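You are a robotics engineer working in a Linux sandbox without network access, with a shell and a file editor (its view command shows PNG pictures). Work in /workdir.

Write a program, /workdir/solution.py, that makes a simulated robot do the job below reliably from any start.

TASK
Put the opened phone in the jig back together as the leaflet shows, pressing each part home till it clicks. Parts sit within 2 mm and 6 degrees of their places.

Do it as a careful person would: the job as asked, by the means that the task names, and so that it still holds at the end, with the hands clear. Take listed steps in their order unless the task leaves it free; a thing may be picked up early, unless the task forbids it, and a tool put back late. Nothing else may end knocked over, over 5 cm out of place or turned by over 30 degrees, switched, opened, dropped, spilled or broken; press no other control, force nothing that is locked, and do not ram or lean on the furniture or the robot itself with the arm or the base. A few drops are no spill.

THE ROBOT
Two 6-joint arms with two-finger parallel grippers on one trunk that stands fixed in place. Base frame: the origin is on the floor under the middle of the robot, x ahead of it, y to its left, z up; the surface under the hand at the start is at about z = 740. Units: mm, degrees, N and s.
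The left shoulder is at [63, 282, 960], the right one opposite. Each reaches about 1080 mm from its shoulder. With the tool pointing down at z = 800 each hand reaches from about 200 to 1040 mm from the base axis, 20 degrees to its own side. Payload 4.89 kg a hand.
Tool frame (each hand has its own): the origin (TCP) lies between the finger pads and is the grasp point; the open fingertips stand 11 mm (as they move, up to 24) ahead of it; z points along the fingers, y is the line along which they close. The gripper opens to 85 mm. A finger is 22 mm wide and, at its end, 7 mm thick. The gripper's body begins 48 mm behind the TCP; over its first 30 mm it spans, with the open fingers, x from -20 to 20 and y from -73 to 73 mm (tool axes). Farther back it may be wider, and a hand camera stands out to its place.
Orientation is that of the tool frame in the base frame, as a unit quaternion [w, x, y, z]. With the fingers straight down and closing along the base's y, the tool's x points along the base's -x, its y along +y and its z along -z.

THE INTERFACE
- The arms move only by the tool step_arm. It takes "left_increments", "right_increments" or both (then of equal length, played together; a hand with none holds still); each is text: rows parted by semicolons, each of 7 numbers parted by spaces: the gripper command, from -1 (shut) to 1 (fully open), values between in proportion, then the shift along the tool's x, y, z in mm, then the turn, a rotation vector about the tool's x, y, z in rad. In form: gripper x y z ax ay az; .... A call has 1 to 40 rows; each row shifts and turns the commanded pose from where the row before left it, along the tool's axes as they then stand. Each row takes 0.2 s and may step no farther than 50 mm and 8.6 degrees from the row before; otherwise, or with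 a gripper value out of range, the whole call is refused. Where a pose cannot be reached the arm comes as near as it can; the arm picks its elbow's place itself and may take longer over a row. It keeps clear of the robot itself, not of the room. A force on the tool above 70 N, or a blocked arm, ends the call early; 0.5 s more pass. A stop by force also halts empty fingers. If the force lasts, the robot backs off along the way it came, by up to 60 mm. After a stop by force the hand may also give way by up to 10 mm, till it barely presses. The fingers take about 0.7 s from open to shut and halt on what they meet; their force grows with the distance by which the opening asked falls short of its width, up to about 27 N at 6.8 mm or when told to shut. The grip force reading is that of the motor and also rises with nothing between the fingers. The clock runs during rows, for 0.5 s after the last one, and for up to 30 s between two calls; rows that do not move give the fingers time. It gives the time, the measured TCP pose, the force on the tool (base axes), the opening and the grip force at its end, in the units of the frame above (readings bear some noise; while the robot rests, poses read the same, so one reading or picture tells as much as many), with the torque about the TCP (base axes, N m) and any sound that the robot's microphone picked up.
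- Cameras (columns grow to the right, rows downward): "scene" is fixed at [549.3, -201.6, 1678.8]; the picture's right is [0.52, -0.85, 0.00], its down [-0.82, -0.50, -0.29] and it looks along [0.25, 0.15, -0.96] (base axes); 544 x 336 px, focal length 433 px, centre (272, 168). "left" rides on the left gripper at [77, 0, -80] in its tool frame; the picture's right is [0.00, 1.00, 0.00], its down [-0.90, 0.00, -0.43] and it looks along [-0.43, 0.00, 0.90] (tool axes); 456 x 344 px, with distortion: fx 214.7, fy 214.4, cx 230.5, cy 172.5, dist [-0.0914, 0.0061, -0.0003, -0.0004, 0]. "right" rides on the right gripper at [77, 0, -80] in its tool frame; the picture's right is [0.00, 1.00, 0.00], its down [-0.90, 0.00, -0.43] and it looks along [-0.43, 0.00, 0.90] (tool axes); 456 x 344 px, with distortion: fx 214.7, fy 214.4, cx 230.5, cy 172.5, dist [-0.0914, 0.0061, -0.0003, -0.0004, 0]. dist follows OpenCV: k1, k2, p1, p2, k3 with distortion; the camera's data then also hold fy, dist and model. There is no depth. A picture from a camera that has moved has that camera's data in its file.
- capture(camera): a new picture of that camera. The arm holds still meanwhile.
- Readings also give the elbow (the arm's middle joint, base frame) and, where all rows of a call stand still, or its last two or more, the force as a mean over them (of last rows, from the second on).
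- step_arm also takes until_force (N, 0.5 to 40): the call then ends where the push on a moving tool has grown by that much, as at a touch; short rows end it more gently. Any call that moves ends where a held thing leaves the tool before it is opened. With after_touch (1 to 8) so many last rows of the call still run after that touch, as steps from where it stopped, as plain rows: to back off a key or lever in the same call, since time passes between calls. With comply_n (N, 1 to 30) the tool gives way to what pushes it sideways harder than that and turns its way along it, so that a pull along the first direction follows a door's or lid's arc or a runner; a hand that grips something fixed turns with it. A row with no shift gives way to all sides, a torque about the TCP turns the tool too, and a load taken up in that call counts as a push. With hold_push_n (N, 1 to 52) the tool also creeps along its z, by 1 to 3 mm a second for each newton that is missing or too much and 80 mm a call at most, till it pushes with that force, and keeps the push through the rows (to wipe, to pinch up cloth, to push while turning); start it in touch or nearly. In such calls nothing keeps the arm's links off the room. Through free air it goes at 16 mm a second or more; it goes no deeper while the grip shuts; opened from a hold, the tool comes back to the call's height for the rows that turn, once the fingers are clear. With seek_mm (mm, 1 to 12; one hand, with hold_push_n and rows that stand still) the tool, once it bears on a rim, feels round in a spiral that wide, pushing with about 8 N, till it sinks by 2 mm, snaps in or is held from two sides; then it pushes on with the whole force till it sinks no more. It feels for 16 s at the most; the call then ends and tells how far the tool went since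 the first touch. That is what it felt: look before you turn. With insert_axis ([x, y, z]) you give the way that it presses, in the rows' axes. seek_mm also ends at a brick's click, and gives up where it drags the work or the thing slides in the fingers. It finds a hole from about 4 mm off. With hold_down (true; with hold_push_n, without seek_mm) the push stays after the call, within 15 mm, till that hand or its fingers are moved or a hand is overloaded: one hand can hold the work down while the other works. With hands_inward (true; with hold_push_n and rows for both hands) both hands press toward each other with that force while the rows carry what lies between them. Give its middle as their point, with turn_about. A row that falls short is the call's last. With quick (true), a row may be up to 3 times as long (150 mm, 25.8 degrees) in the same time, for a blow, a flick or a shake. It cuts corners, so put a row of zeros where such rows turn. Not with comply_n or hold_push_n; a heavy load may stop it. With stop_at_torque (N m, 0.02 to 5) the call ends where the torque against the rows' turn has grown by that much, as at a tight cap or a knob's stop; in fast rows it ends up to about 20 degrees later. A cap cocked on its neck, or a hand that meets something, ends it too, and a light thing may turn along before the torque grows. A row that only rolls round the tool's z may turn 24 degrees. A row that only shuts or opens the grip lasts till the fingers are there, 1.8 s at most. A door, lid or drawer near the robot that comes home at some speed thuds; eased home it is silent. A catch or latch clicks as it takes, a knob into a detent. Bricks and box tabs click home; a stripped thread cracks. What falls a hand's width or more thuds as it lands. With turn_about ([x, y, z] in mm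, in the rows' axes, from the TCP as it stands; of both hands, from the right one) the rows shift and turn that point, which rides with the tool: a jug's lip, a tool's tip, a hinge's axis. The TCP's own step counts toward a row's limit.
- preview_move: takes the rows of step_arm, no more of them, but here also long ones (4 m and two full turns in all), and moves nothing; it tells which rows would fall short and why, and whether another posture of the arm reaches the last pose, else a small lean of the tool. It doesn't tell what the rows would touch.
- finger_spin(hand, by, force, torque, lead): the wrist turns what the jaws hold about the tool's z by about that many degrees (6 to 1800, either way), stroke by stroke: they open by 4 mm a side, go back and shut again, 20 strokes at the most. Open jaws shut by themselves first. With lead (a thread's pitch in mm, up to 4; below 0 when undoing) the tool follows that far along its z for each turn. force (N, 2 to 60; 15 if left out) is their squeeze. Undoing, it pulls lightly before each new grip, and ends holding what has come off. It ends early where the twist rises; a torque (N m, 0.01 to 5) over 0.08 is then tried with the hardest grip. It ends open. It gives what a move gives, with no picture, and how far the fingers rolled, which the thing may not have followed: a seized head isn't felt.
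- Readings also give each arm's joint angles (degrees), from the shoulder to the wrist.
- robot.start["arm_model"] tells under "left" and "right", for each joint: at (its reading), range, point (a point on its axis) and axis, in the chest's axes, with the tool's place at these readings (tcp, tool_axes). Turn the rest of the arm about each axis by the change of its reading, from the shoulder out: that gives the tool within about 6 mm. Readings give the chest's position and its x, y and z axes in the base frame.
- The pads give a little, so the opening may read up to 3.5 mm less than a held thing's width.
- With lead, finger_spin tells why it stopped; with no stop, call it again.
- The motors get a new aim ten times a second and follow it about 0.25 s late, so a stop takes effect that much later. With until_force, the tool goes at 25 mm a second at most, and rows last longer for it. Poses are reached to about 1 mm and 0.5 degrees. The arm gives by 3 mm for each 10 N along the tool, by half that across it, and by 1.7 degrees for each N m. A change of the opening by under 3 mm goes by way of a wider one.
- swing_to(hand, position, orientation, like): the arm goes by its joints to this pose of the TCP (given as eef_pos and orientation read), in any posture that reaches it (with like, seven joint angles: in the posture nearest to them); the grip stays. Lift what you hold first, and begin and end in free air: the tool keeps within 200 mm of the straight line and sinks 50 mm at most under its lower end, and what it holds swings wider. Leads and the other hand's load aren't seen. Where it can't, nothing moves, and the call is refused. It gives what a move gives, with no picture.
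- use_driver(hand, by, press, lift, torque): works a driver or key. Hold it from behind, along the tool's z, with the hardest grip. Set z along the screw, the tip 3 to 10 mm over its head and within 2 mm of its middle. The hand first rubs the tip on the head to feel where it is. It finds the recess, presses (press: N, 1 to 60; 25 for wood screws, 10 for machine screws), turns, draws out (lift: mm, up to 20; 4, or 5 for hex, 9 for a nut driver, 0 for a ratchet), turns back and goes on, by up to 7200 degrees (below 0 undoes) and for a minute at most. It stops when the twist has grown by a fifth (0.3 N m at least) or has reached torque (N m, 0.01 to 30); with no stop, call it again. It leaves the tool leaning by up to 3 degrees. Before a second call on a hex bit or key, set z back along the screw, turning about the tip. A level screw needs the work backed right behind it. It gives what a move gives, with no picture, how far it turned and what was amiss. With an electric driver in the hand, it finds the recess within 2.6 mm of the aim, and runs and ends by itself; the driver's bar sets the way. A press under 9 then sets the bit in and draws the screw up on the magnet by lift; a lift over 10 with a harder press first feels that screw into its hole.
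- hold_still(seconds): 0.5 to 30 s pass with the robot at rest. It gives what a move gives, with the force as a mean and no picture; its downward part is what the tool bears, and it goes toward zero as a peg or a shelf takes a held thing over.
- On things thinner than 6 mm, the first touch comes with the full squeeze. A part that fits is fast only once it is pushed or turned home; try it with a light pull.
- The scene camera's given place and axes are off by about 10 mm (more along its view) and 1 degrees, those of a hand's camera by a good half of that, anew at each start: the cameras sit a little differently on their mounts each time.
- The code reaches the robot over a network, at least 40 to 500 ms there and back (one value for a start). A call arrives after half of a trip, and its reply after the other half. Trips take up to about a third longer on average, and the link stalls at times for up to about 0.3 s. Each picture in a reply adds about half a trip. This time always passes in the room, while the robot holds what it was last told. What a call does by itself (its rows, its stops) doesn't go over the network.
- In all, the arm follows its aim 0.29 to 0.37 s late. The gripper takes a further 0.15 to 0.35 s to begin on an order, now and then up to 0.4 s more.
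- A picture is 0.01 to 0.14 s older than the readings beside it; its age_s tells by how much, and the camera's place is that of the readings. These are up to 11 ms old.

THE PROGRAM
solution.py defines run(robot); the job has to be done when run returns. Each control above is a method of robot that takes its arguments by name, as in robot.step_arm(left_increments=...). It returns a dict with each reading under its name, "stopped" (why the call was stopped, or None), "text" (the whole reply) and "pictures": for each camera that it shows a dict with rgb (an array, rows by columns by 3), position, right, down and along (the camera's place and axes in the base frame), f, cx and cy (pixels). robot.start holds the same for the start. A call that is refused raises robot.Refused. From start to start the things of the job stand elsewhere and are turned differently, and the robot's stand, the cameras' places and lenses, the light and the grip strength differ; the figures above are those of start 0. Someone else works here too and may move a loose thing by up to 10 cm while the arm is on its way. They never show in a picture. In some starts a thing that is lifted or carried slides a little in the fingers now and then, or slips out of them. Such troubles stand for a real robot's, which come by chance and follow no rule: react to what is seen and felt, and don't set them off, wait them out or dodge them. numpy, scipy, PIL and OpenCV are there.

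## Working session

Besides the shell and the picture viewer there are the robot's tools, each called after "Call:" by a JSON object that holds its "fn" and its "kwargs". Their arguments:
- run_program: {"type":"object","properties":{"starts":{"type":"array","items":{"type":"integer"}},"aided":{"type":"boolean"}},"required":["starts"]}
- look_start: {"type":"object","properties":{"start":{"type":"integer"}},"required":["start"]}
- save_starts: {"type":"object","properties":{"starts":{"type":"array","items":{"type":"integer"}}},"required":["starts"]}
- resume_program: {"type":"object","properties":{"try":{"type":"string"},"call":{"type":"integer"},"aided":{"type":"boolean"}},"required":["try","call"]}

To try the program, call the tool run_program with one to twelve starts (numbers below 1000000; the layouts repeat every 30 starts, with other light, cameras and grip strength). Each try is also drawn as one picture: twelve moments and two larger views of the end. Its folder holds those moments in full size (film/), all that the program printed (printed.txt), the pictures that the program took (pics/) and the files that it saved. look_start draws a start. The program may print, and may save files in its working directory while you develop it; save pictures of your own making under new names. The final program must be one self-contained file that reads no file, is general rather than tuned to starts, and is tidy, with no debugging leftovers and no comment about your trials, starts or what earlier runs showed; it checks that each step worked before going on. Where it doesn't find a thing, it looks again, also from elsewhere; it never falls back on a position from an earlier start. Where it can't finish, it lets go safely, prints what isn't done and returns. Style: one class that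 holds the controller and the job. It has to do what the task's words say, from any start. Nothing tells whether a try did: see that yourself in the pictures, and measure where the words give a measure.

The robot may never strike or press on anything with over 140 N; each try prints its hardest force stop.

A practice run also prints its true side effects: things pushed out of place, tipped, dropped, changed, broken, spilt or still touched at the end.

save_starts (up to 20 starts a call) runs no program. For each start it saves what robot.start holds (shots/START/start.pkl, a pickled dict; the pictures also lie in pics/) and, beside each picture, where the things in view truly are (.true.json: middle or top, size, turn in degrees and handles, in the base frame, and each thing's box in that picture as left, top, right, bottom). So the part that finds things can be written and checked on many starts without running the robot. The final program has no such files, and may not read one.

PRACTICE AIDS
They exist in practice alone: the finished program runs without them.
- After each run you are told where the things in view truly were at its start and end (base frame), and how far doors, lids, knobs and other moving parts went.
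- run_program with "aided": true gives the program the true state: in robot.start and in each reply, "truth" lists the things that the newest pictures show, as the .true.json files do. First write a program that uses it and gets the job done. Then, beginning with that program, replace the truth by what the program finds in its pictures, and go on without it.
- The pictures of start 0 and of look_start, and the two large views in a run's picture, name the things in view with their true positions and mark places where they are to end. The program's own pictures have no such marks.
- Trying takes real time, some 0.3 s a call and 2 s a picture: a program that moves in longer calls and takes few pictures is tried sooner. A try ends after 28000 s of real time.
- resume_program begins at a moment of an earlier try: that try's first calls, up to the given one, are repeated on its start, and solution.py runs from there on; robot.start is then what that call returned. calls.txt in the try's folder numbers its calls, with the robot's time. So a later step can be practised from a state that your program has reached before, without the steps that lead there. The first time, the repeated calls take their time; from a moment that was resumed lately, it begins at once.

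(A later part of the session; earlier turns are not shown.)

```bash
cd /workdir; cat src/d_job.py
```

```text
# ---------------------------------------------------------------- how each part is handled

def describe(name, seat, rest, period, grips, presses, clear, depth=4.0, ground=BLACK, base=None):
    """seat: its top face when home, in the frame of the handset or of its base part.
    rest: the height of that face over the handset's floor while it waits on its rest.
    period: the turn after which it looks the same; 0 if it is round.
    grips: (turn of the hand, width, x, y). presses: (turn of the hand, x, y, height).
    clear: how high the fingertips stay as they open, to spare the parts beside the seat.
    depth: how far the fingertips reach below its top face.
    ground: the colour around its seat.
    """
    drawing = DRAWINGS[name]
    length, width = np.ptp(drawing[0][0], axis=0)
    pinches = grips if length > OPEN else [(0, width, 0, 0), (90, length, 0, 0)]
    back = [(outline[::-1] * (1, -1), height, colour, wall)
            for outline, height, colour, wall in drawing[:1] + [p for p in drawing if not p[2]]]
    return Record(name=name, seat=at(*seat), rest=rest, period=period, grips=grips,
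                  pinches=pinches, presses=presses, clear=clear, depth=depth, ground=ground,
                  base=base, drawing=drawing, back=back, radius=radius_of(drawing),
                  rim=rim_of(drawing[0][0]), thickness=drawing[0][3])


OPEN = 85
PARTS = [
    describe("small camera", (-60.9, 17.6, 3.5), 3.5, 90, [(0, 8, 5, 0)], [(0, 6, 0, 0)],
             2.8, depth=3.5),
    describe("earpiece", (-61.1, 0, 3), 3, 180, [(0, 14, 5.5, 0)], [(0, 6, -1, 0)],
             4, depth=3.6),
    describe("port board", (57.5, -7.8, 1.1), 1.1, 360, [(0, 38, -3, 0), (90, 14, 0, -7)],
             [(90, -1, 0, 2.2), (90, -1, -8, 0)], 4),
    describe("coin motor", (56.9, 21.3, 3), 2.8, 0, [(0, 10, -3, 0)], [(90, 0, -3, 0)],
             4, depth=3.6),
    describe("main board", (-5.55, 0, 1.1), 1.1, 360, [(0, 56, -24, 0), (90, 44.2, -25.4, 0)],
             [(90, -24, 0, 1.4), (0, -20, 12, 1.4)], 4),
    describe("small can", (-39.5, -18.2, 2.4), 0.8, 180, [(90, 13, 0, 0)], [(90, 0, 1, 0)],
             3.3, ground=BOARD, base="main board"),
    describe("large can", (-17.3, 15.9, 2.4), 0.8, 180, [(90, 22, 0, 2)], [(0, 0, 0, 0)],
             3.3, ground=BOARD, base="main board"),
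    describe("large camera", (-39.4, 0, 4), 3.8, 90, [(0, 11, 0, 0)], [(0, 0, 0, 0)],
             4.2, ground=BOARD, base="main board"),
    describe("sim card", (-16.9, -15.4, 1.4), 1, 360, [(0, 15, 0, 0), (90, 22, 0, 0)],
             [(0, 0, 0, 0)], 4.2, ground=(92, 94, 94), base="main board"),
    describe("camera cover", (-51.9, -0.1, 5.3), 1, 360, [(90, 30, 0, 0)],
             [(0, 0, 0, 0), (0, 0, 16, 0), (0, 0, -16, 0)], 4.3),
    describe("loudspeaker", (57.6, 0.3, 5.4), 1.7, 360, [(90, 18, 0, 0)],
             [(90, 0, 0, 0), (90, 0, 15, 0), (90, 0, -15, 0)], 4.2, ground=DARK),
    describe("battery", (20, -7.65, 5), 5.2, 360, [(0, 44, 0, 0), (90, 52, 0, 0)],
             [(90, 0, 0, 0), (90, -14, 0, 0), (90, 14, 0, 0)], 3.6, depth=4.5),
    describe("back cover", (0, 0.2, 7), 6.9, 360, [(0, 68, 0, 0), (0, 68, 25, 0), (0, 68, -25, 0)],
             [(90, 0, 0, 0), (90, -40, 0, 0), (90, 40, 0, 0)], 0, depth=4.2, ground=JIG),
]

FLOOR_GUESS = 753           # the handset's floor, a little over the bench
BENCH = -13                 # height of the bench over that floor
TRAVEL = 38                 # height of the TCP over that floor between places
FREE = (10, -135)           # the free bench before the jig
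ATTEMPTS = 30               # tries to get a part into its seat
SQUEEZE = 4                 # by how much the opening asked falls short of a part's width
STROKE = 4.6                # a smaller change of the opening would go by way of a wider one
EASING = ((1.3, 1.5, 3.5), (2, 1.6, 4.2), (3.5, 1.8, 4.8), (5, 1.9, 5.5))
GROUNDS = (TRAY, MAT, JIG, PLATE, BOARD, BLACK, DARK)
AROUND = ((-200, -80), (-200, 90), (0, 90), (200, 90), (200, -50))
FARTHER = ((0, -90), (-200, -220), (0, -220), (200, -200))
BENCH_GRID = level_grid(360, 300, 1.5)
TOOL, FLIP = np.diag([-1.0, 1, -1, 1]), np.diag([1.0, -1, -1, 1])
CAMERA = frame((-77, 0, 80), Rotation.from_matrix(
    np.transpose([(0, 1, 0), (0.9023, 0, 0.4311), (0.4311, 0, -0.9023)])).as_matrix())
SIDE = {"left": 1, "right": -1}


class PhoneAssembly:
    """Drives the arms, looks through the hand cameras and does the job."""

    def __init__(self, robot):
        self.robot = robot
        self.reply = robot.start
        self.hand = "right"
        self.asked = {hand: OPEN for hand in SIDE}
        self.sounds = []
        self.mounts = {}
        self.handset = at(z=FLOOR_GUESS)
        self.sightings = {}
        self.before = None
        self.tried = []
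        self.seated = {}
        self.held = None

    # ------------------------------------------------------------ the arms

    def reading(self, name):
        return self.reply[f"{self.hand}_{name}"]

    def pose(self):
        w, x, y, z = self.reading("orientation")
        return frame(self.reading("eef_pos"), Rotation.from_quat((x, y, z, w)).as_matrix()) @ TOOL

    def arm_for(self, hand, pose):
        """The azimuth of the arm's plane and the shoulder-to-wrist distance for a hand pose."""
        shoulder = np.add(self.reply["chest position"], (60, 420 * SIDE[hand], 0))
        wrist = carry(pose, (0, 0, 242)) - shoulder
        azimuth = np.arctan2(wrist[1], wrist[0]) + SIDE[hand] * np.arcsin(133 / norm(wrist[:2]))
        ahead = np.array([np.cos(azimuth), np.sin(azimuth), 0])
        link = np.cross(np.cross((0, 0, 1), ahead), pose[:3, 2])
        joint = wrist - 100 * link / norm(link)
        return np.degrees(azimuth), np.hypot(joint @ ahead, joint[2])

    def reaches(self, hand, pose):
        azimuth, stretch = self.arm_for(hand, pose)
        return stretch < 808 and abs(wrap(yaw_of(pose) - azimuth)) < 165

    def faces(self, pose):
        """Whether a hand so turned keeps its camera off the side where the leaflet stands."""
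        return abs(wrap(yaw_of(pose) - yaw_of(self.handset) - 90)) < 125

    def bearing(self, hand, pose):
        """The direction from a shoulder to a place."""
        return np.degrees(np.arctan2(pose[1, 3] - 420 * SIDE[hand], pose[0, 3] - 60))

    def listen(self, reply):
        for line in reply["text"].splitlines():
            if line.startswith("heard:"):
                self.sounds += [word.strip() for word in line[6:].split(",")]
        return reply

    def send(self, steps, openings=None, **options):
        """Plays steps in the hand's axes; tells whether something stopped them."""
        openings = [self.asked[self.hand]] * len(steps) if openings is None else openings
        rows = [" ".join(f"{value:.5f}" for value in
                         (np.clip(opening / 42.5 - 1, -1, 1), *step * np.tile((-1, 1, -1), 2)))
                for step, opening in zip(steps, openings)]
        self.asked[self.hand] = openings[-1]
        for first in range(0, len(rows), 40):
            increments = {f"{self.hand}_increments": "; ".join(rows[first:first + 40])}
            self.reply = self.listen(self.robot.step_arm(**increments, **options))
            if self.reply["stopped"]:
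                return True
        return False

    def move(self, target, stride=40, pause=0, sweep=7.8, **options):
        """Goes straight to a pose, turning the way that the wrist's range allows."""
        start = self.pose()
        middle = self.arm_for(self.hand, target)[0]
        yaws = [middle + wrap(yaw_of(pose) - middle) for pose in (start, target)]
        leans = [(at(yaw=-yaw) @ pose)[:3, :3] for yaw, pose in zip(yaws, (start, target))]
        swing = Rotation.from_matrix(leans[0].T @ leans[1]).as_rotvec()
        shift = target[:3, 3] - start[:3, 3]
        angle = np.hypot(yaws[1] - yaws[0], np.degrees(norm(swing)))
        count = int(max(norm(shift) / stride, angle / sweep)) + 1
        path = [at(*(start[:3, 3] + s * shift), (1 - s) * yaws[0] + s * yaws[1])
                @ frame(axes=leans[0] @ Rotation.from_rotvec(s * swing).as_matrix())
                for s in np.linspace(0, 1, count + 1)]
        steps = [difference(a, b) for a, b in zip(path, path[1:])]
        return self.send(steps + [np.zeros(6)] * pause, **options)

    def rise(self, height, stride=40, **options):
        return self.move(at(z=height) @ self.pose(), stride, **options)

    def travel(self, target, pause=0):
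        """Goes to a pose by way of a height that clears the bench; tells whether it got there."""
        level = self.handset[2, 3] + TRAVEL
        if self.pose()[2, 3] < level - 3 and self.rise(level - self.pose()[2, 3], 10):
            return False
        low = target[2, 3] < level - 1
        if self.move(at(z=low * (level - target[2, 3])) @ target, pause=pause * (not low)):
            return False
        return not (low and self.move(target, 5, pause, until_force=4))

    def settle(self, target, tolerance=0.45):
        """Corrects the pose until the fingertips stand right; tells whether a touch stopped it."""
        tips = (0, 0, -fingertip(self.reading("opening")))
        for attempt in range(14):
            error = carry(target, tips) - carry(self.pose(), tips)
            error_here = error @ at(yaw=yaw_of(target))[:3, :3]
            step = difference(self.pose(), target)
            askew = np.degrees(norm(step[3:])) > 0.6
            if abs(error_here).max() < tolerance + 0.02 * attempt and not askew:
                break
            step = step if askew else np.r_[error @ self.pose()[:3, :3], 0, 0, 0]
            count = int(max(norm(step[:3]) / 10, norm(step[3:]) / 0.1)) + 1
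            if self.send([step / count] * count + [np.zeros(6)], until_force=4):
                return True
        return False

    def fingers(self, opening, **options):
        self.send([np.zeros(6)] * 5, [opening] * 5, **options)

    def park(self):
        """Lifts the hand and draws it back to its own side."""
        self.rise(max(0, self.handset[2, 3] + 120 - self.pose()[2, 3]))
        self.move(at(400, 500 * SIDE[self.hand], 1030))

    def change_to(self, hand):
        if hand != self.hand:
            self.park()
            self.hand = hand
        if hand not in self.mounts:
            self.calibrate()

    # ------------------------------------------------------------ the cameras

    def picture(self):
        data = self.listen(self.robot.capture(camera=self.hand))["pictures"][self.hand]
        axes = Rotation.from_matrix(np.c_[data["right"], data["down"], data["along"]])
        offset, correction = self.mounts.get(self.hand, (np.zeros(3), np.eye(4)))
        given = frame(data["position"] + offset, axes.as_matrix())
        return Record(image=data["rgb"].astype(np.float32), camera=given @ correction,
                      hand=given @ inv(CAMERA), opening=self.reading("opening"),
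                      lens=(data["f"], data["fy"], data["cx"], data["cy"], *data["dist"][:4]))

    def look(self, place, yaw, distance, angle, lean=0):
        """Takes a picture that shows a place at an angle from the fingers' direction."""
        for lean in range(lean, 41, 4):
            hand = at(*place[:3, 3], yaw, lean) @ at(lean=angle) @ at(z=distance)
            hand = hand @ at(lean=-angle) @ at(*-CAMERA[:3, 3])
            hand[2, 3] = max(hand[2, 3], self.handset[2, 3] + TRAVEL)
            if self.reaches(self.hand, hand):
                self.travel(hand, pause=2)
                return self.picture()
        return None

    def find_handset(self):
        """Looks over the bench from high up until the handset in its jig shows."""
        for x, y in ((640, 0), (640, -250), (640, 250), (420, 0), (420, -250), (420, 250)):
            place = at(x, y, FLOOR_GUESS)
            view = self.look(place, 0, 330, 10)
            hits = view and match(view, HANDSET, JIG, place, 330, range(-180, 180, 5))
            if hits and hits[0][0] > 0.4:
                self.handset = hits[0][1]
                return
        raise RuntimeError("the handset was not found")

    def handset_drawing(self):
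        """The handset with its seated parts; their own edges are left out."""
        return HANDSET + [(carry(self.seated[part.name], part.rim)[:, :2], 0,
                           part.drawing[0][2], None) for part in PARTS if part.name in self.seated]

    def calibrate(self):
        """Finds how the hand's camera sits, and the handset's pose, from views all round it."""
        drawing = self.handset_drawing()
        edges = edges_of(drawing, JIG)
        marks = np.array([(x, y, 0) for x in (-60, 0, 60) for y in (-35, 0, 35)])
        facing = yaw_of(self.handset) + 90 * round(
            (self.bearing(self.hand, self.handset) - yaw_of(self.handset)) / 90)
        views, pixels, offsets = [], [], []
        self.asked[self.hand] = OPEN
        for turn, lean, aside in ((0, -24, 0), (-90, -24, 0), (-90, 24, 0), (0, 24, 0),
                                  (90, 24, 0), (90, -24, 0), (0, -8, 70), (0, -8, -70)):
            place = at(*self.handset[:3, 3], facing + turn) @ at(y=aside)
            view = self.look(place, facing + turn, 165, 12, lean)
            if view is None:
                continue
            offsets.append((self.pose() @ CAMERA - view.camera)[:3, 3])
            hits = [hit for z in range(-24, 25, 6) for hit in
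                    match(view, drawing, JIG, at(z=z) @ self.handset, 40, range(-6, 7, 2))]
            pose, share = fit([view], edges, best(hits)[1], (5, 5, 10, 2, 2, 3),
                              (3, 2, 2, 1.3, 0.8, 0.8))
            if share > 0.6:
                views.append(view)
                pixels.append(project(view, carry(pose, marks)))
        if len(views) < 6:
            raise RuntimeError(f"the {self.hand} camera did not show the handset well")
        offset = np.mean(offsets, 0)

        def errors(x):
            corners = carry(self.handset @ at(*x[6:]), marks)
            return np.ravel([project(Record(camera=at(*offset) @ view.camera @ nudge(x),
                                            lens=view.lens), corners) - seen
                             for view, seen in zip(views, pixels)])

        x = least_squares(errors, np.zeros(10), loss="soft_l1", f_scale=0.3, x_scale="jac").x
        sd = errors(x).std()
        self.mounts[self.hand] = offset, nudge(x)
        self.handset = self.handset @ at(*x[6:])
        self.note("calibrated", x, sd, len(views), offset)

    def note(self, *things):
        pass

    def survey(self, parts, places, grounds=(TRAY,)):
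        """Looks down on places and notes where the parts may lie, the likeliest first."""
        self.asked[self.hand] = OPEN
        hits = {part.name: [] for part in parts}
        for place in (self.handset @ at(*place) for place in places):
            view = self.look(place, yaw_of(self.handset) + 90, 215, 12)
            for part in parts if view else ():
                yaws = range(0, part.period or 1, int(np.clip(150 / part.radius, 5, 15)))
< truncated lines 287-445 >
...(offset[:2, 3]) < distance and offset[2, 2] > 0
                and abs(wrap(yaw_of(offset), part.period or 1)) < angle)

    def recognise(self, part):
        """Measures a part at the places noted for it; None if it is at none of them."""
        for guess in self.sightings[part.name][:3]:
            pose = None if self.tried else self.measure(part, guess)
            pose = self.examine(part, guess, guess[2, 2] < 0) if pose is None else pose
            if pose is not None:
                return pose
        return None

    def find(self, part, widely):
        """Seeks a part where last seen, where the bench has changed, then farther and farther.

        Notes the place where it most likely lies, and gives its pose if it was made out.
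        """
        self.change_to("right")
        places, pose = self.sightings[part.name][:1] or [self.before.rest], self.recognise(part)
        if pose is None:
            places = self.changed_places(part, places[0]) + places
            for place in places:
                pose = self.examine(part, place, place is places[0]) if pose is None else pose
        waiting = [other for other in PARTS if other.name not in self.seated]
        for search in ((waiting, AROUND), ([part], AROUND + FARTHER, GROUNDS)):
            if pose is None and widely:
                self.survey(*search)
                pose = self.recognise(part)
        self.sightings[part.name] = [places[0] if pose is None else pose]
        return pose

    # ------------------------------------------------------------ handling a part

    def plan(self, part, pose, pinch):
        """The best way to grip a part, or to pinch it with the leant fingertips' corners."""
        hands, least = SIDE, 20 * pinch
        if pose[2, 2] < 0:
            hands, least, pose = ["right"], 32, pose @ FLIP
        seat, outward = self.seat(part), yaw_of(self.handset) + 90
        grips, spins = part.pinches if pinch else part.grips, range(0, 360, part.period or 30)
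        ways = []
        for hand, rank, spin, flip in product(hands, range(len(grips)), spins, (0, 180)):
            turn, width, x, y = grips[rank]
            lies = pose @ at(yaw=spin)
            for lean in range(least, 41, 2):
                grip = at(x, y, 0, turn + flip, lean) @ at(
                    min(lean / 4, 5), 0, fingertip(width) - part.depth)
                if pinch:
                    grip = (at(x, y, -part.depth, turn + flip) @ at(-1, lean=lean)
                            @ at(11, 0, fingertip(width)))
                target = lies @ grip
                away = abs(wrap(yaw_of(target) - outward))
                if (self.faces(target) and target[2, 0] > 0.26 * pinch - 0.01 and target[2, 2] > 0.72
                        and self.reaches(hand, target) and self.reaches(hand, seat @ grip)):
                    repeats = sum((abs(target[:3, 1] @ old[:3, 1]) > 0.9)
                                  + 0.5 * (target[:3, 0] @ old[:3, 0] > 0.9)
                                  for old in self.tried[1:])
                    tips = carry(target, [[(x, side * (width / 2 + gap), -fingertip(width))
                                           for side in (-1, 1) for gap in (2, 6, 10)]
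                                          for x in (10, 3, -4, -11)])
                    cost = (lean + away / 40 + 3 * rank + 4 * (hand != self.hand)
                            + abs(wrap(yaw_of(lies) - yaw_of(seat))) / 60
                            + 80 * abs(target[2, 1]) + 15 * repeats
                            + 40 * pinch * self.crowding(tips).max(1).mean())
                    ways.append(Record(cost=cost, hand=hand, width=width, grip=grip, lies=lies,
                                       pinch=pinch))
                    break
        return min(ways, key=lambda way: way.cost, default=None)

    def holding(self):
        return (-3.6 < self.reading("opening") - self.held.width < 2
                and self.reading("grasp_force") > 1.5)

    def pick(self, part, pose):
        """Takes a part and lifts it a little; tells whether it is in the fingers."""
        way = (not self.tried and self.rests(part, pose) and self.plan(part, pose, False)
               or self.plan(part, pose, True))
        if way is None:
            return False
        self.change_to(way.hand)
        target, pinch = way.lies @ way.grip, way.pinch
        self.asked[self.hand] = way.width + (6 if pinch else 7)
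        self.tried.append(target)
        touched = (not self.travel(way.lies @ at(z=9) @ way.grip)
                   or self.settle(way.lies @ at(z=7) @ way.grip, 0.6 if pinch else 1)
                   or self.move(target, 0.5 if pinch else 1.5, until_force=2.5)
                   or self.settle(target))
        if touched and (not pinch or difference(target, self.pose())[2] > part.depth + 1):
            self.note("blocked", part.name, difference(target, self.pose())[:3])
            self.rise(8, 4)
            return False
        if not pinch:
            self.centre(way.width)
            self.fingers(way.width + 6)
            self.settle(target, 0.6)
        push = {"hold_push_n": 4} if touched else {}
        self.fingers(way.width + 1.3, **push)
        self.fingers(way.width - SQUEEZE, **push)
        x, _, z = difference(target, self.pose())[:3]
        self.held = Record(width=way.width, pose=inv(way.grip @ at(x, 0, z)))
        self.note("gripped", part.name, way, np.array([x, _, z]))
        return not self.rise(8, 3) and self.holding()

    def centre(self, width):
        """Closes the fingers lightly, which sets a part square and midway between them."""
        self.fingers(width - 1.7 + STROKE)
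        self.fingers(width - 1.7)

    def put(self, part):
        """Lets the held part down into its seat; tells whether it got there."""
        target = self.seat(part) @ at(z=1.6) @ inv(self.held.pose)
        corners = carry(target, [(x, 0, -fingertip(self.held.width)) for x in (-11, 11)])
        target = at(z=max(0, self.handset[2, 3] + part.clear - corners[:, 2].min())) @ target
        passing = frame(self.way_round(part, self.pose())[:3, 3] + (0, 0, TRAVEL), self.pose()[:3, :3])
        if self.reaches(self.hand, passing) and not (self.travel(passing) and self.holding()):
            return False
        if not (self.travel(at(z=5) @ target, pause=1) and self.holding()):
            return False
        self.note("over", part.name)
        self.settle(at(z=4) @ target, 0.8)
        if self.move(target, 0.5, until_force=2):
            target[2, 3] = self.pose()[2, 3] + 0.6
            self.note("touched", part.name)
        self.settle(target)
        self.note("releasing", part.name)
        self.release()
        return True

    def turn_over(self, part):
        """Stands the held part on the free bench, past upright, so that it falls face up."""
        free, height = self.handset @ at(*FREE, BENCH), 60 + 1.3 * part.radius
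        above = at(*free[:2, 3], free[2, 3] + height, self.bearing(self.hand, free) - 110)
        if not (self.rise(above[2, 3] - self.pose()[2, 3], 10) or self.move(above)
                or self.move(above @ at(lean=-72))):
            self.rise(22 - height, 1, until_force=2)
            self.note("turned", part.name)
            self.fingers(self.held.width + 12)
            self.held = None
            self.move(self.pose() @ at(z=part.radius), 5)
            self.rise(60, 10)
        self.move(above)

    def feel(self, ways, least):
        """Lowers the shut fingertips on a part; gives the first of some ways that they can go."""
        self.asked[self.hand] = 0
        for way, flip, lean in product(ways, (0, 180), range(least, 41, 4)):
            hand = way @ at(z=42, yaw=flip, lean=lean) @ at(min(lean / 2, 11), 0, fingertip(0))
            if self.faces(hand) and all(self.reaches(self.hand, at(*step * way[:3, 0]) @ hand)
                                        for step in (-10, 20)):
                if self.travel(hand) and not self.settle(hand, 0.8):
                    self.rise(-42, 0.6, until_force=1.5)
                    self.note("stirring", least)
                    return way[:3, 0]
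                break
        return None

    def drag(self, ways, length):
        """Draws a part along under the corner of the fingertips."""
        ahead = self.feel(ways, 20)
        if ahead is not None:
            self.send([np.zeros(6)] * 6, hold_push_n=3)
            self.move(at(*length * ahead) @ self.pose(), 1, hold_push_n=3)
            self.note("stirred", "drag")

    def topple(self, ways, room):
        """Feels for the top of a part that leans or stands on edge, and pushes it from behind."""
        ahead = self.feel(ways, 0)
        if ahead is not None:
            self.rise(5)
            self.move(at(*-(13 + room) * ahead) @ self.pose(), 5, until_force=3)
            self.rise(-7.5, 0.5, until_force=1.5)
            self.move(at(*(12 + room) * ahead) @ self.pose(), 1.5, until_force=4)
            self.note("stirred", "topple")

    def stir(self, part, made_out, count):
        """Shifts a part that cannot be taken as it lies, or that was not made out.

        The widest part has no room to lie flat, so it is drawn up onto what it leans on.
        """
        pose = self.sightings[part.name][0]
        ways = self.free_ways(part, pose @ at(*part.pinches[0][2:]) if part.radius > 50 else pose)
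        downhill = sorted(ways, key=lambda way: -way[:3, 0] @ pose[:3, 2] * pose[2, 2])
        x, y, _ = carry(inv(downhill[-1]) @ pose, part.rim).T
        high_edge = x[abs(y) < 6].max()
        if part.radius > 60 and slope_of(pose) > 0.15:
            self.drag([downhill[-1] @ at(high_edge - 6)], 30)
        elif slope_of(pose) > 0.35 and count % 3 < 2:
            self.topple(downhill[count % 3:], high_edge)
        elif not made_out and count % 2 == 0:
            self.topple(ways[count % 3:], 8)
        else:
            self.drag(ways[count % 3:], 22)
        self.rise(8, 4)

    def release(self):
        self.fingers(self.reading("opening") + STROKE)
        self.held = None
        self.rise(8, 4)

    def let_go(self):
        """Sets down, right below the hand, whatever is still between the fingers."""
        if self.held and self.holding():
            self.rise(-45, 0.8, until_force=2)
            self.release()
        self.held = None

    def touch(self, place, spot, height, stride, force):
        """Brings the shut fingertips down on a spot of a part, until they bear on it."""
        turn, x, y, z = spot
        target = place @ at(x, y, z + fingertip(0) + height, turn)
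        self.asked[self.hand] = 0
        if self.travel(target) and not self.settle(target, 0.8):
            self.rise(-height - 2, stride, until_force=force)

    def slide(self, part, pose, push):
        """Draws a part that lies a little off toward its seat, under a light fingertip."""
        seat = self.seat(part)
        yaw = wrap(yaw_of(pose) - yaw_of(seat), part.period or 1e-6)
        lies = at(*pose[:2, 3], seat[2, 3], yaw_of(seat) + yaw)
        self.touch(lies, part.presses[0], 6, 0.25, 1.2)
        self.note("sliding", part.name)
        self.move(seat @ inv(lies) @ self.pose(), 0.4, pause=2, sweep=1.5, hold_push_n=push)
        self.note("slid", part.name)
        self.rise(6, 6)

    def press(self, part):
        """Presses a part with the shut fingertips; tells whether it clicked."""
        clicks = self.clicks()
        for spot in part.presses:
            self.touch(self.seat(part), spot, 4.5, 0.5, 3)
            if self.clicks() == clicks:
                self.send([np.zeros(6)] * 4, hold_push_n=8)
            self.note("pressed", part.name)
            self.rise(6, 6)
            if self.clicks() > clicks:
                return True
        return False

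    def ease_home(self, part, clicks, steps):
        """Checks how a part lies in its seat, sets it right and presses it until it clicks."""
        for push, distance, angle in EASING[:steps]:
            pose = self.inspect(part) if self.clicks() == clicks else None
            if pose is None or not self.near(part, pose, 7, 25):
                return
            if not (self.near(part, pose, distance, angle) and self.press(part)):
                self.slide(part, pose, push)

    def clicks(self):
        return self.sounds.count("snap")

    def mend(self):
        """Presses the seated parts again, the last first, while one was heard to come loose."""
        suspects = [part for part in PARTS if part.name in self.seated]
        while self.clicks() - self.sounds.count("pop") < len(self.seated):
            if not suspects:
                raise RuntimeError("a part came loose and did not click home again")
            self.press(suspects.pop())

    def assemble(self, part):
        """Lays a part in its seat, as often as that takes, and presses it home."""
        self.tried, clicks, misses, stirs = [], self.clicks(), 0, 0
        self.remember(part)
        for attempt in range(ATTEMPTS):
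            pose = self.find(part, attempt % 3 == 0)
            if pose is None or misses == 2:
                self.stir(part, pose is not None, stirs)
                misses, stirs = 0, stirs + 1
            elif attempt % 2 and self.near(part, pose, 7, 25):
                self.ease_home(part, clicks, 2 + attempt // 4)
            elif self.pick(part, pose):
                clicks, misses = self.clicks(), 0
                if pose[2, 2] < 0:
                    self.turn_over(part)
                    self.sightings[part.name] = [at(*self.pose()[:3, 3])]
                elif self.put(part):
                    self.sightings[part.name] = [self.seat(part)]
                    self.ease_home(part, clicks, 2 + attempt // 4)
                else:
                    self.sightings[part.name] = [at(*(self.pose() @ self.held.pose)[:3, 3])]
                    self.note("lost", part.name)
            else:
                self.note("missed", part.name)
                misses += 1
            self.let_go()
            if self.clicks() > clicks:
                break
        else:
            raise RuntimeError(f"the {part.name} did not click home")
        pose = self.inspect(part)
        pose = self.seat(part) if pose is None else pose
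        self.sightings[part.name] = [pose]
        self.seated[part.name] = inv(self.handset) @ pose
        self.note("done", part.name, self.near(part, pose, 2, 6))
        self.mend()

    def run(self):
        self.hand = "left"
        self.park()
        self.hand = "right"
        try:
            self.find_handset()
            self.calibrate()
            self.survey(PARTS, AROUND)
            for part in PARTS:
                self.assemble(part)
        except (RuntimeError, self.robot.Refused) as trouble:
            print("Not done:", trouble)
            self.let_go()
        self.park()


def run(robot):
    PhoneAssembly(robot).run()
```

```bash
cd /workdir; sed -n 283,450p src/d_job.py
```

```text
        for place in (self.handset @ at(*place) for place in places):
            view = self.look(place, yaw_of(self.handset) + 90, 215, 12)
            for part in parts if view else ():
                yaws = range(0, part.period or 1, int(np.clip(150 / part.radius, 5, 15)))
                level = at(*place[:2, 3], self.handset[2, 3] + part.rest, yaw_of(self.handset))
                for ground in grounds:
                    hits[part.name] += match(view, part.drawing, ground, level, 150, yaws, 3)
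        for part in sorted(parts, key=lambda part: -part.radius):
            ranked = sorted(hits[part.name],
                            key=lambda hit: 0.2 * self.covered(part, hit[1]) - hit[0])
            self.sightings[part.name] = []
            for score, pose in ranked:
                if score > 0.33 and all(norm((pose - other)[:2, 3]) > 8
                                        for other in self.sightings[part.name]):
                    self.sightings[part.name].append(pose)

    def covered(self, part, pose):
        """Whether a place lies on a larger part, whose marks may look like this one."""
        for other in PARTS:
            if other.radius > part.radius and self.sightings.get(other.name):
                x, y, _ = carry(inv(self.sightings[other.name][0]), pose[:3, 3])
                outline = other.drawing[0][0].astype(np.float32)
                if cv2.pointPolygonTest(outline, (x, y), True) > -2:
                    return True
        return False

    def way_round(self, part, start):
        """A place to pass with a part, so that it is not carried over those that still wait."""
        others = [(self.sightings[other.name][0][:2, 3], other.radius + part.radius + 5)
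                  for other in PARTS if self.sightings.get(other.name)
                  and other.name not in (part.name, *self.seated)]
        ends = start[:2, 3], self.seat(part)[:2, 3]

        def cost(point):
            path = np.vstack([np.linspace(end, point[:2], 30) for end in ends])
            legs = [norm(point[:2] - end) for end in ends]
            return sum(legs) + 0.02 * max(legs) + 8 * sum(
                max(0, room - norm(path - place, axis=1).min()) for place, room in others)

        points = carry(self.handset @ at(y=-50), level_grid(220, 170, 15)).reshape(-1, 3)
        return at(*min(points, key=cost))

    def remember(self, part):
        """Pictures the bench along a part's way, so that it can be found should it fall."""
        self.change_to("right")
        self.asked[self.hand] = OPEN
        rest = (self.sightings[part.name] or [self.handset @ at(*FREE)])[0]
        places = (self.handset @ at(*FREE), self.handset, self.way_round(part, rest), rest)
        views = list(filter(None, (self.look(place, yaw_of(self.handset) + 90, 215, 20)
                                   for place in places)))
        self.before = Record(views=views, rest=rest,
                             clutter=clutter(views, carry(self.handset @ at(z=-5), BENCH_GRID)))

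    def changed_places(self, part, last):
        """Where the bench has changed most since a part lay on its rest; near its last place first."""
        self.asked[self.hand] = OPEN
        stale = carry(self.before.rest, part.rim)
        grids = np.array([carry(self.handset @ at(z=z), BENCH_GRID) for z in (-10, -3, 4)])
        scores = np.zeros(grids.shape[:3])
        for view in self.before.views:
            self.travel(view.hand, pause=2)
            now = self.picture()
            scores += [cv2.GaussianBlur(changes(view, now, stale, grid), (0, 0), part.radius / 3)
                       for grid in grids]
        scores *= (scores > 0.8) * (1 + np.exp(-(norm(grids - last[:3, 3], axis=-1) / 35) ** 2))
        places = []
        while len(places) < 3 and scores.max() > 0:
            spot = np.unravel_index(scores.argmax(), scores.shape)
            places.append(at(*grids[spot]))
            self.note("changed", part.name, scores[spot], places[-1])
            scores[norm(grids - grids[spot], axis=-1) < 1.5 * part.radius + 8] = 0
        return places

    def crowding(self, points):
        """How near each of some points lies to an edge that the bench had before the part fell."""
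        x, y, _ = np.moveaxis((carry(inv(self.handset), points) - BENCH_GRID[0, 0]) / 1.5, -1, 0)
        return map_coordinates(self.before.clutter, (y, x), order=1, mode="nearest")

    def free_ways(self, part, pose):
        """Frames under a part whose x points to where the bench is plain, the plainest first."""
        rim, free, ways = carry(pose, part.rim), (self.handset @ at(*FREE) - pose)[:3, 3], []
        for yaw in range(0, 360, 30):
            way = at(*pose[:2, 3], self.handset[2, 3] + BENCH, yaw)
            leading = rim[carry(inv(way), rim)[:, 0] > 0]
            swept = self.crowding([leading + step * way[:3, 0] for step in range(6, 37, 3)])
            ways.append((swept[:5].max(0).mean() + swept.max(0).mean()
                         - 0.1 * way[:3, 0] @ free / (norm(free) + 30), way))
        return [way for _, way in sorted(ways, key=lambda entry: entry[0])]

    def view_of(self, part, pose, turn):
        self.asked[self.hand] = OPEN
        return self.look(pose, self.bearing(self.hand, pose) + turn,
                         max(135, 2.4 * part.radius), 24)

    def rests(self, part, pose):
        """Whether a part lies face up, level and as high as on its rest."""
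        return (abs(self.handset[2, 3] + part.rest - pose[2, 3]) < 2
                and part.radius * slope_of(pose) < 2.5 and pose[2, 2] > 0)

    def measure(self, part, guess):
        """Measures a part on its rest, from two sides; None if it does not lie so."""
        views, spots = [], []
        for turn in (30, -30):
            view = self.view_of(part, guess, turn)
            yaws = range(-12, 13, 3) if part.period else [0]
            hits = [(*hit, ground) for ground in GROUNDS if view
                    for hit in match(view, part.drawing, ground, guess, 14, yaws)]
            if not hits:
                return None
            score, guess, ground = best(hits)
            views.append(view)
            spots.append(guess[:3, 3])
        guess = at(*crossing([view.camera[:3, 3] for view in views], spots), yaw_of(guess))
        edges, spin = edges_of(part.drawing, ground), 6 if part.period else 0.01
        pose, share = fit(views, edges, guess, (3, 3, 4, 12, 12, spin), (3, 2, 1.3, 0.8, 0.8))
        self.note("measured", part.name, score, share, pose, 0, GROUNDS.index(ground))
        if score + share < 1.22 or not self.rests(part, pose):
            return None
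        guess = at(*pose[:2, 3], self.handset[2, 3] + part.rest, yaw_of(pose))
        return fit(views, edges, guess, (3, 3, 0.1, 0.01, 0.01, spin))[0]

    def examine(self, part, guess, either_face=False):
        """Measures a part that may lie in any way, from four sides; None if it is not there."""
        views = list(filter(None, (self.view_of(part, guess, turn) for turn in (80, 30, -30, -80))))
        others = [seen[0] for name, seen in self.sightings.items() if seen and name != part.name]
        for drawing in (part.drawing, part.back)[:(1 + either_face) * (len(views) > 1)]:
            merit, pose = locate(views, drawing, at(*guess[:2, 3], self.handset[2, 3]))
            alike = likeness(views, part.drawing, pose)
            self.note("examined", part.name, merit, alike if drawing is part.drawing else -1, pose)
            if any(norm((pose - other)[:3, 3]) < 3 for other in others):
                continue
            lowest = self.handset[2, 3] + BENCH + part.thickness
            if pose[2, 3] < lowest + 1 or part.radius * slope_of(pose) < 1.1:
                pose = at(*pose[:2, 3], max(pose[2, 3], lowest), yaw_of(pose))
            if drawing is part.back and merit > 1.05:
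                return pose @ FLIP
            if alike > 0.3 and merit + 0.6 * alike > 1.45:
                return pose
        return None

    def seat(self, part):
        return self.handset @ self.seated.get(part.base, np.eye(4)) @ part.seat

    def inspect(self, part):
        """Looks straight down on a part's seat; gives the part's pose there, or None."""
        seat = self.seat(part)
        self.asked[self.hand] = 0
        view = self.look(seat, yaw_of(self.handset) + 90, 128 + 0.3 * part.radius, 4, -4)
        hits = view and match(view, part.drawing, part.ground, seat, 5,
                              range(-15, 16, 3) if part.period else [0])
        if not hits:
            return None
        pose, share = fit([view], edges_of(part.drawing, part.ground), hits[0][1],
                          (2, 2, 0.01, 0.01, 0.01, 8 if part.period else 0.01))
        self.note("inspected", part.name, hits[0][0], share, pose)
        if hits[0][0] + share < 1:
            pose = self.examine(part, seat)
        return None if pose is None else at(*pose[:2, 3], seat[2, 3], yaw_of(pose))

    def near(self, part, pose, distance, angle):
        """Whether a part lies within a distance and an angle of its seat."""
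        offset = inv(self.seat(part)) @ pose
        return (norm(offset[:2, 3]) < distance and offset[2, 2] > 0
                and abs(wrap(yaw_of(offset), part.period or 1)) < angle)

    def recognise(self, part):
        """Measures a part at the places noted for it; None if it is at none of them."""
        for guess in self.sightings[part.name][:3]:
```

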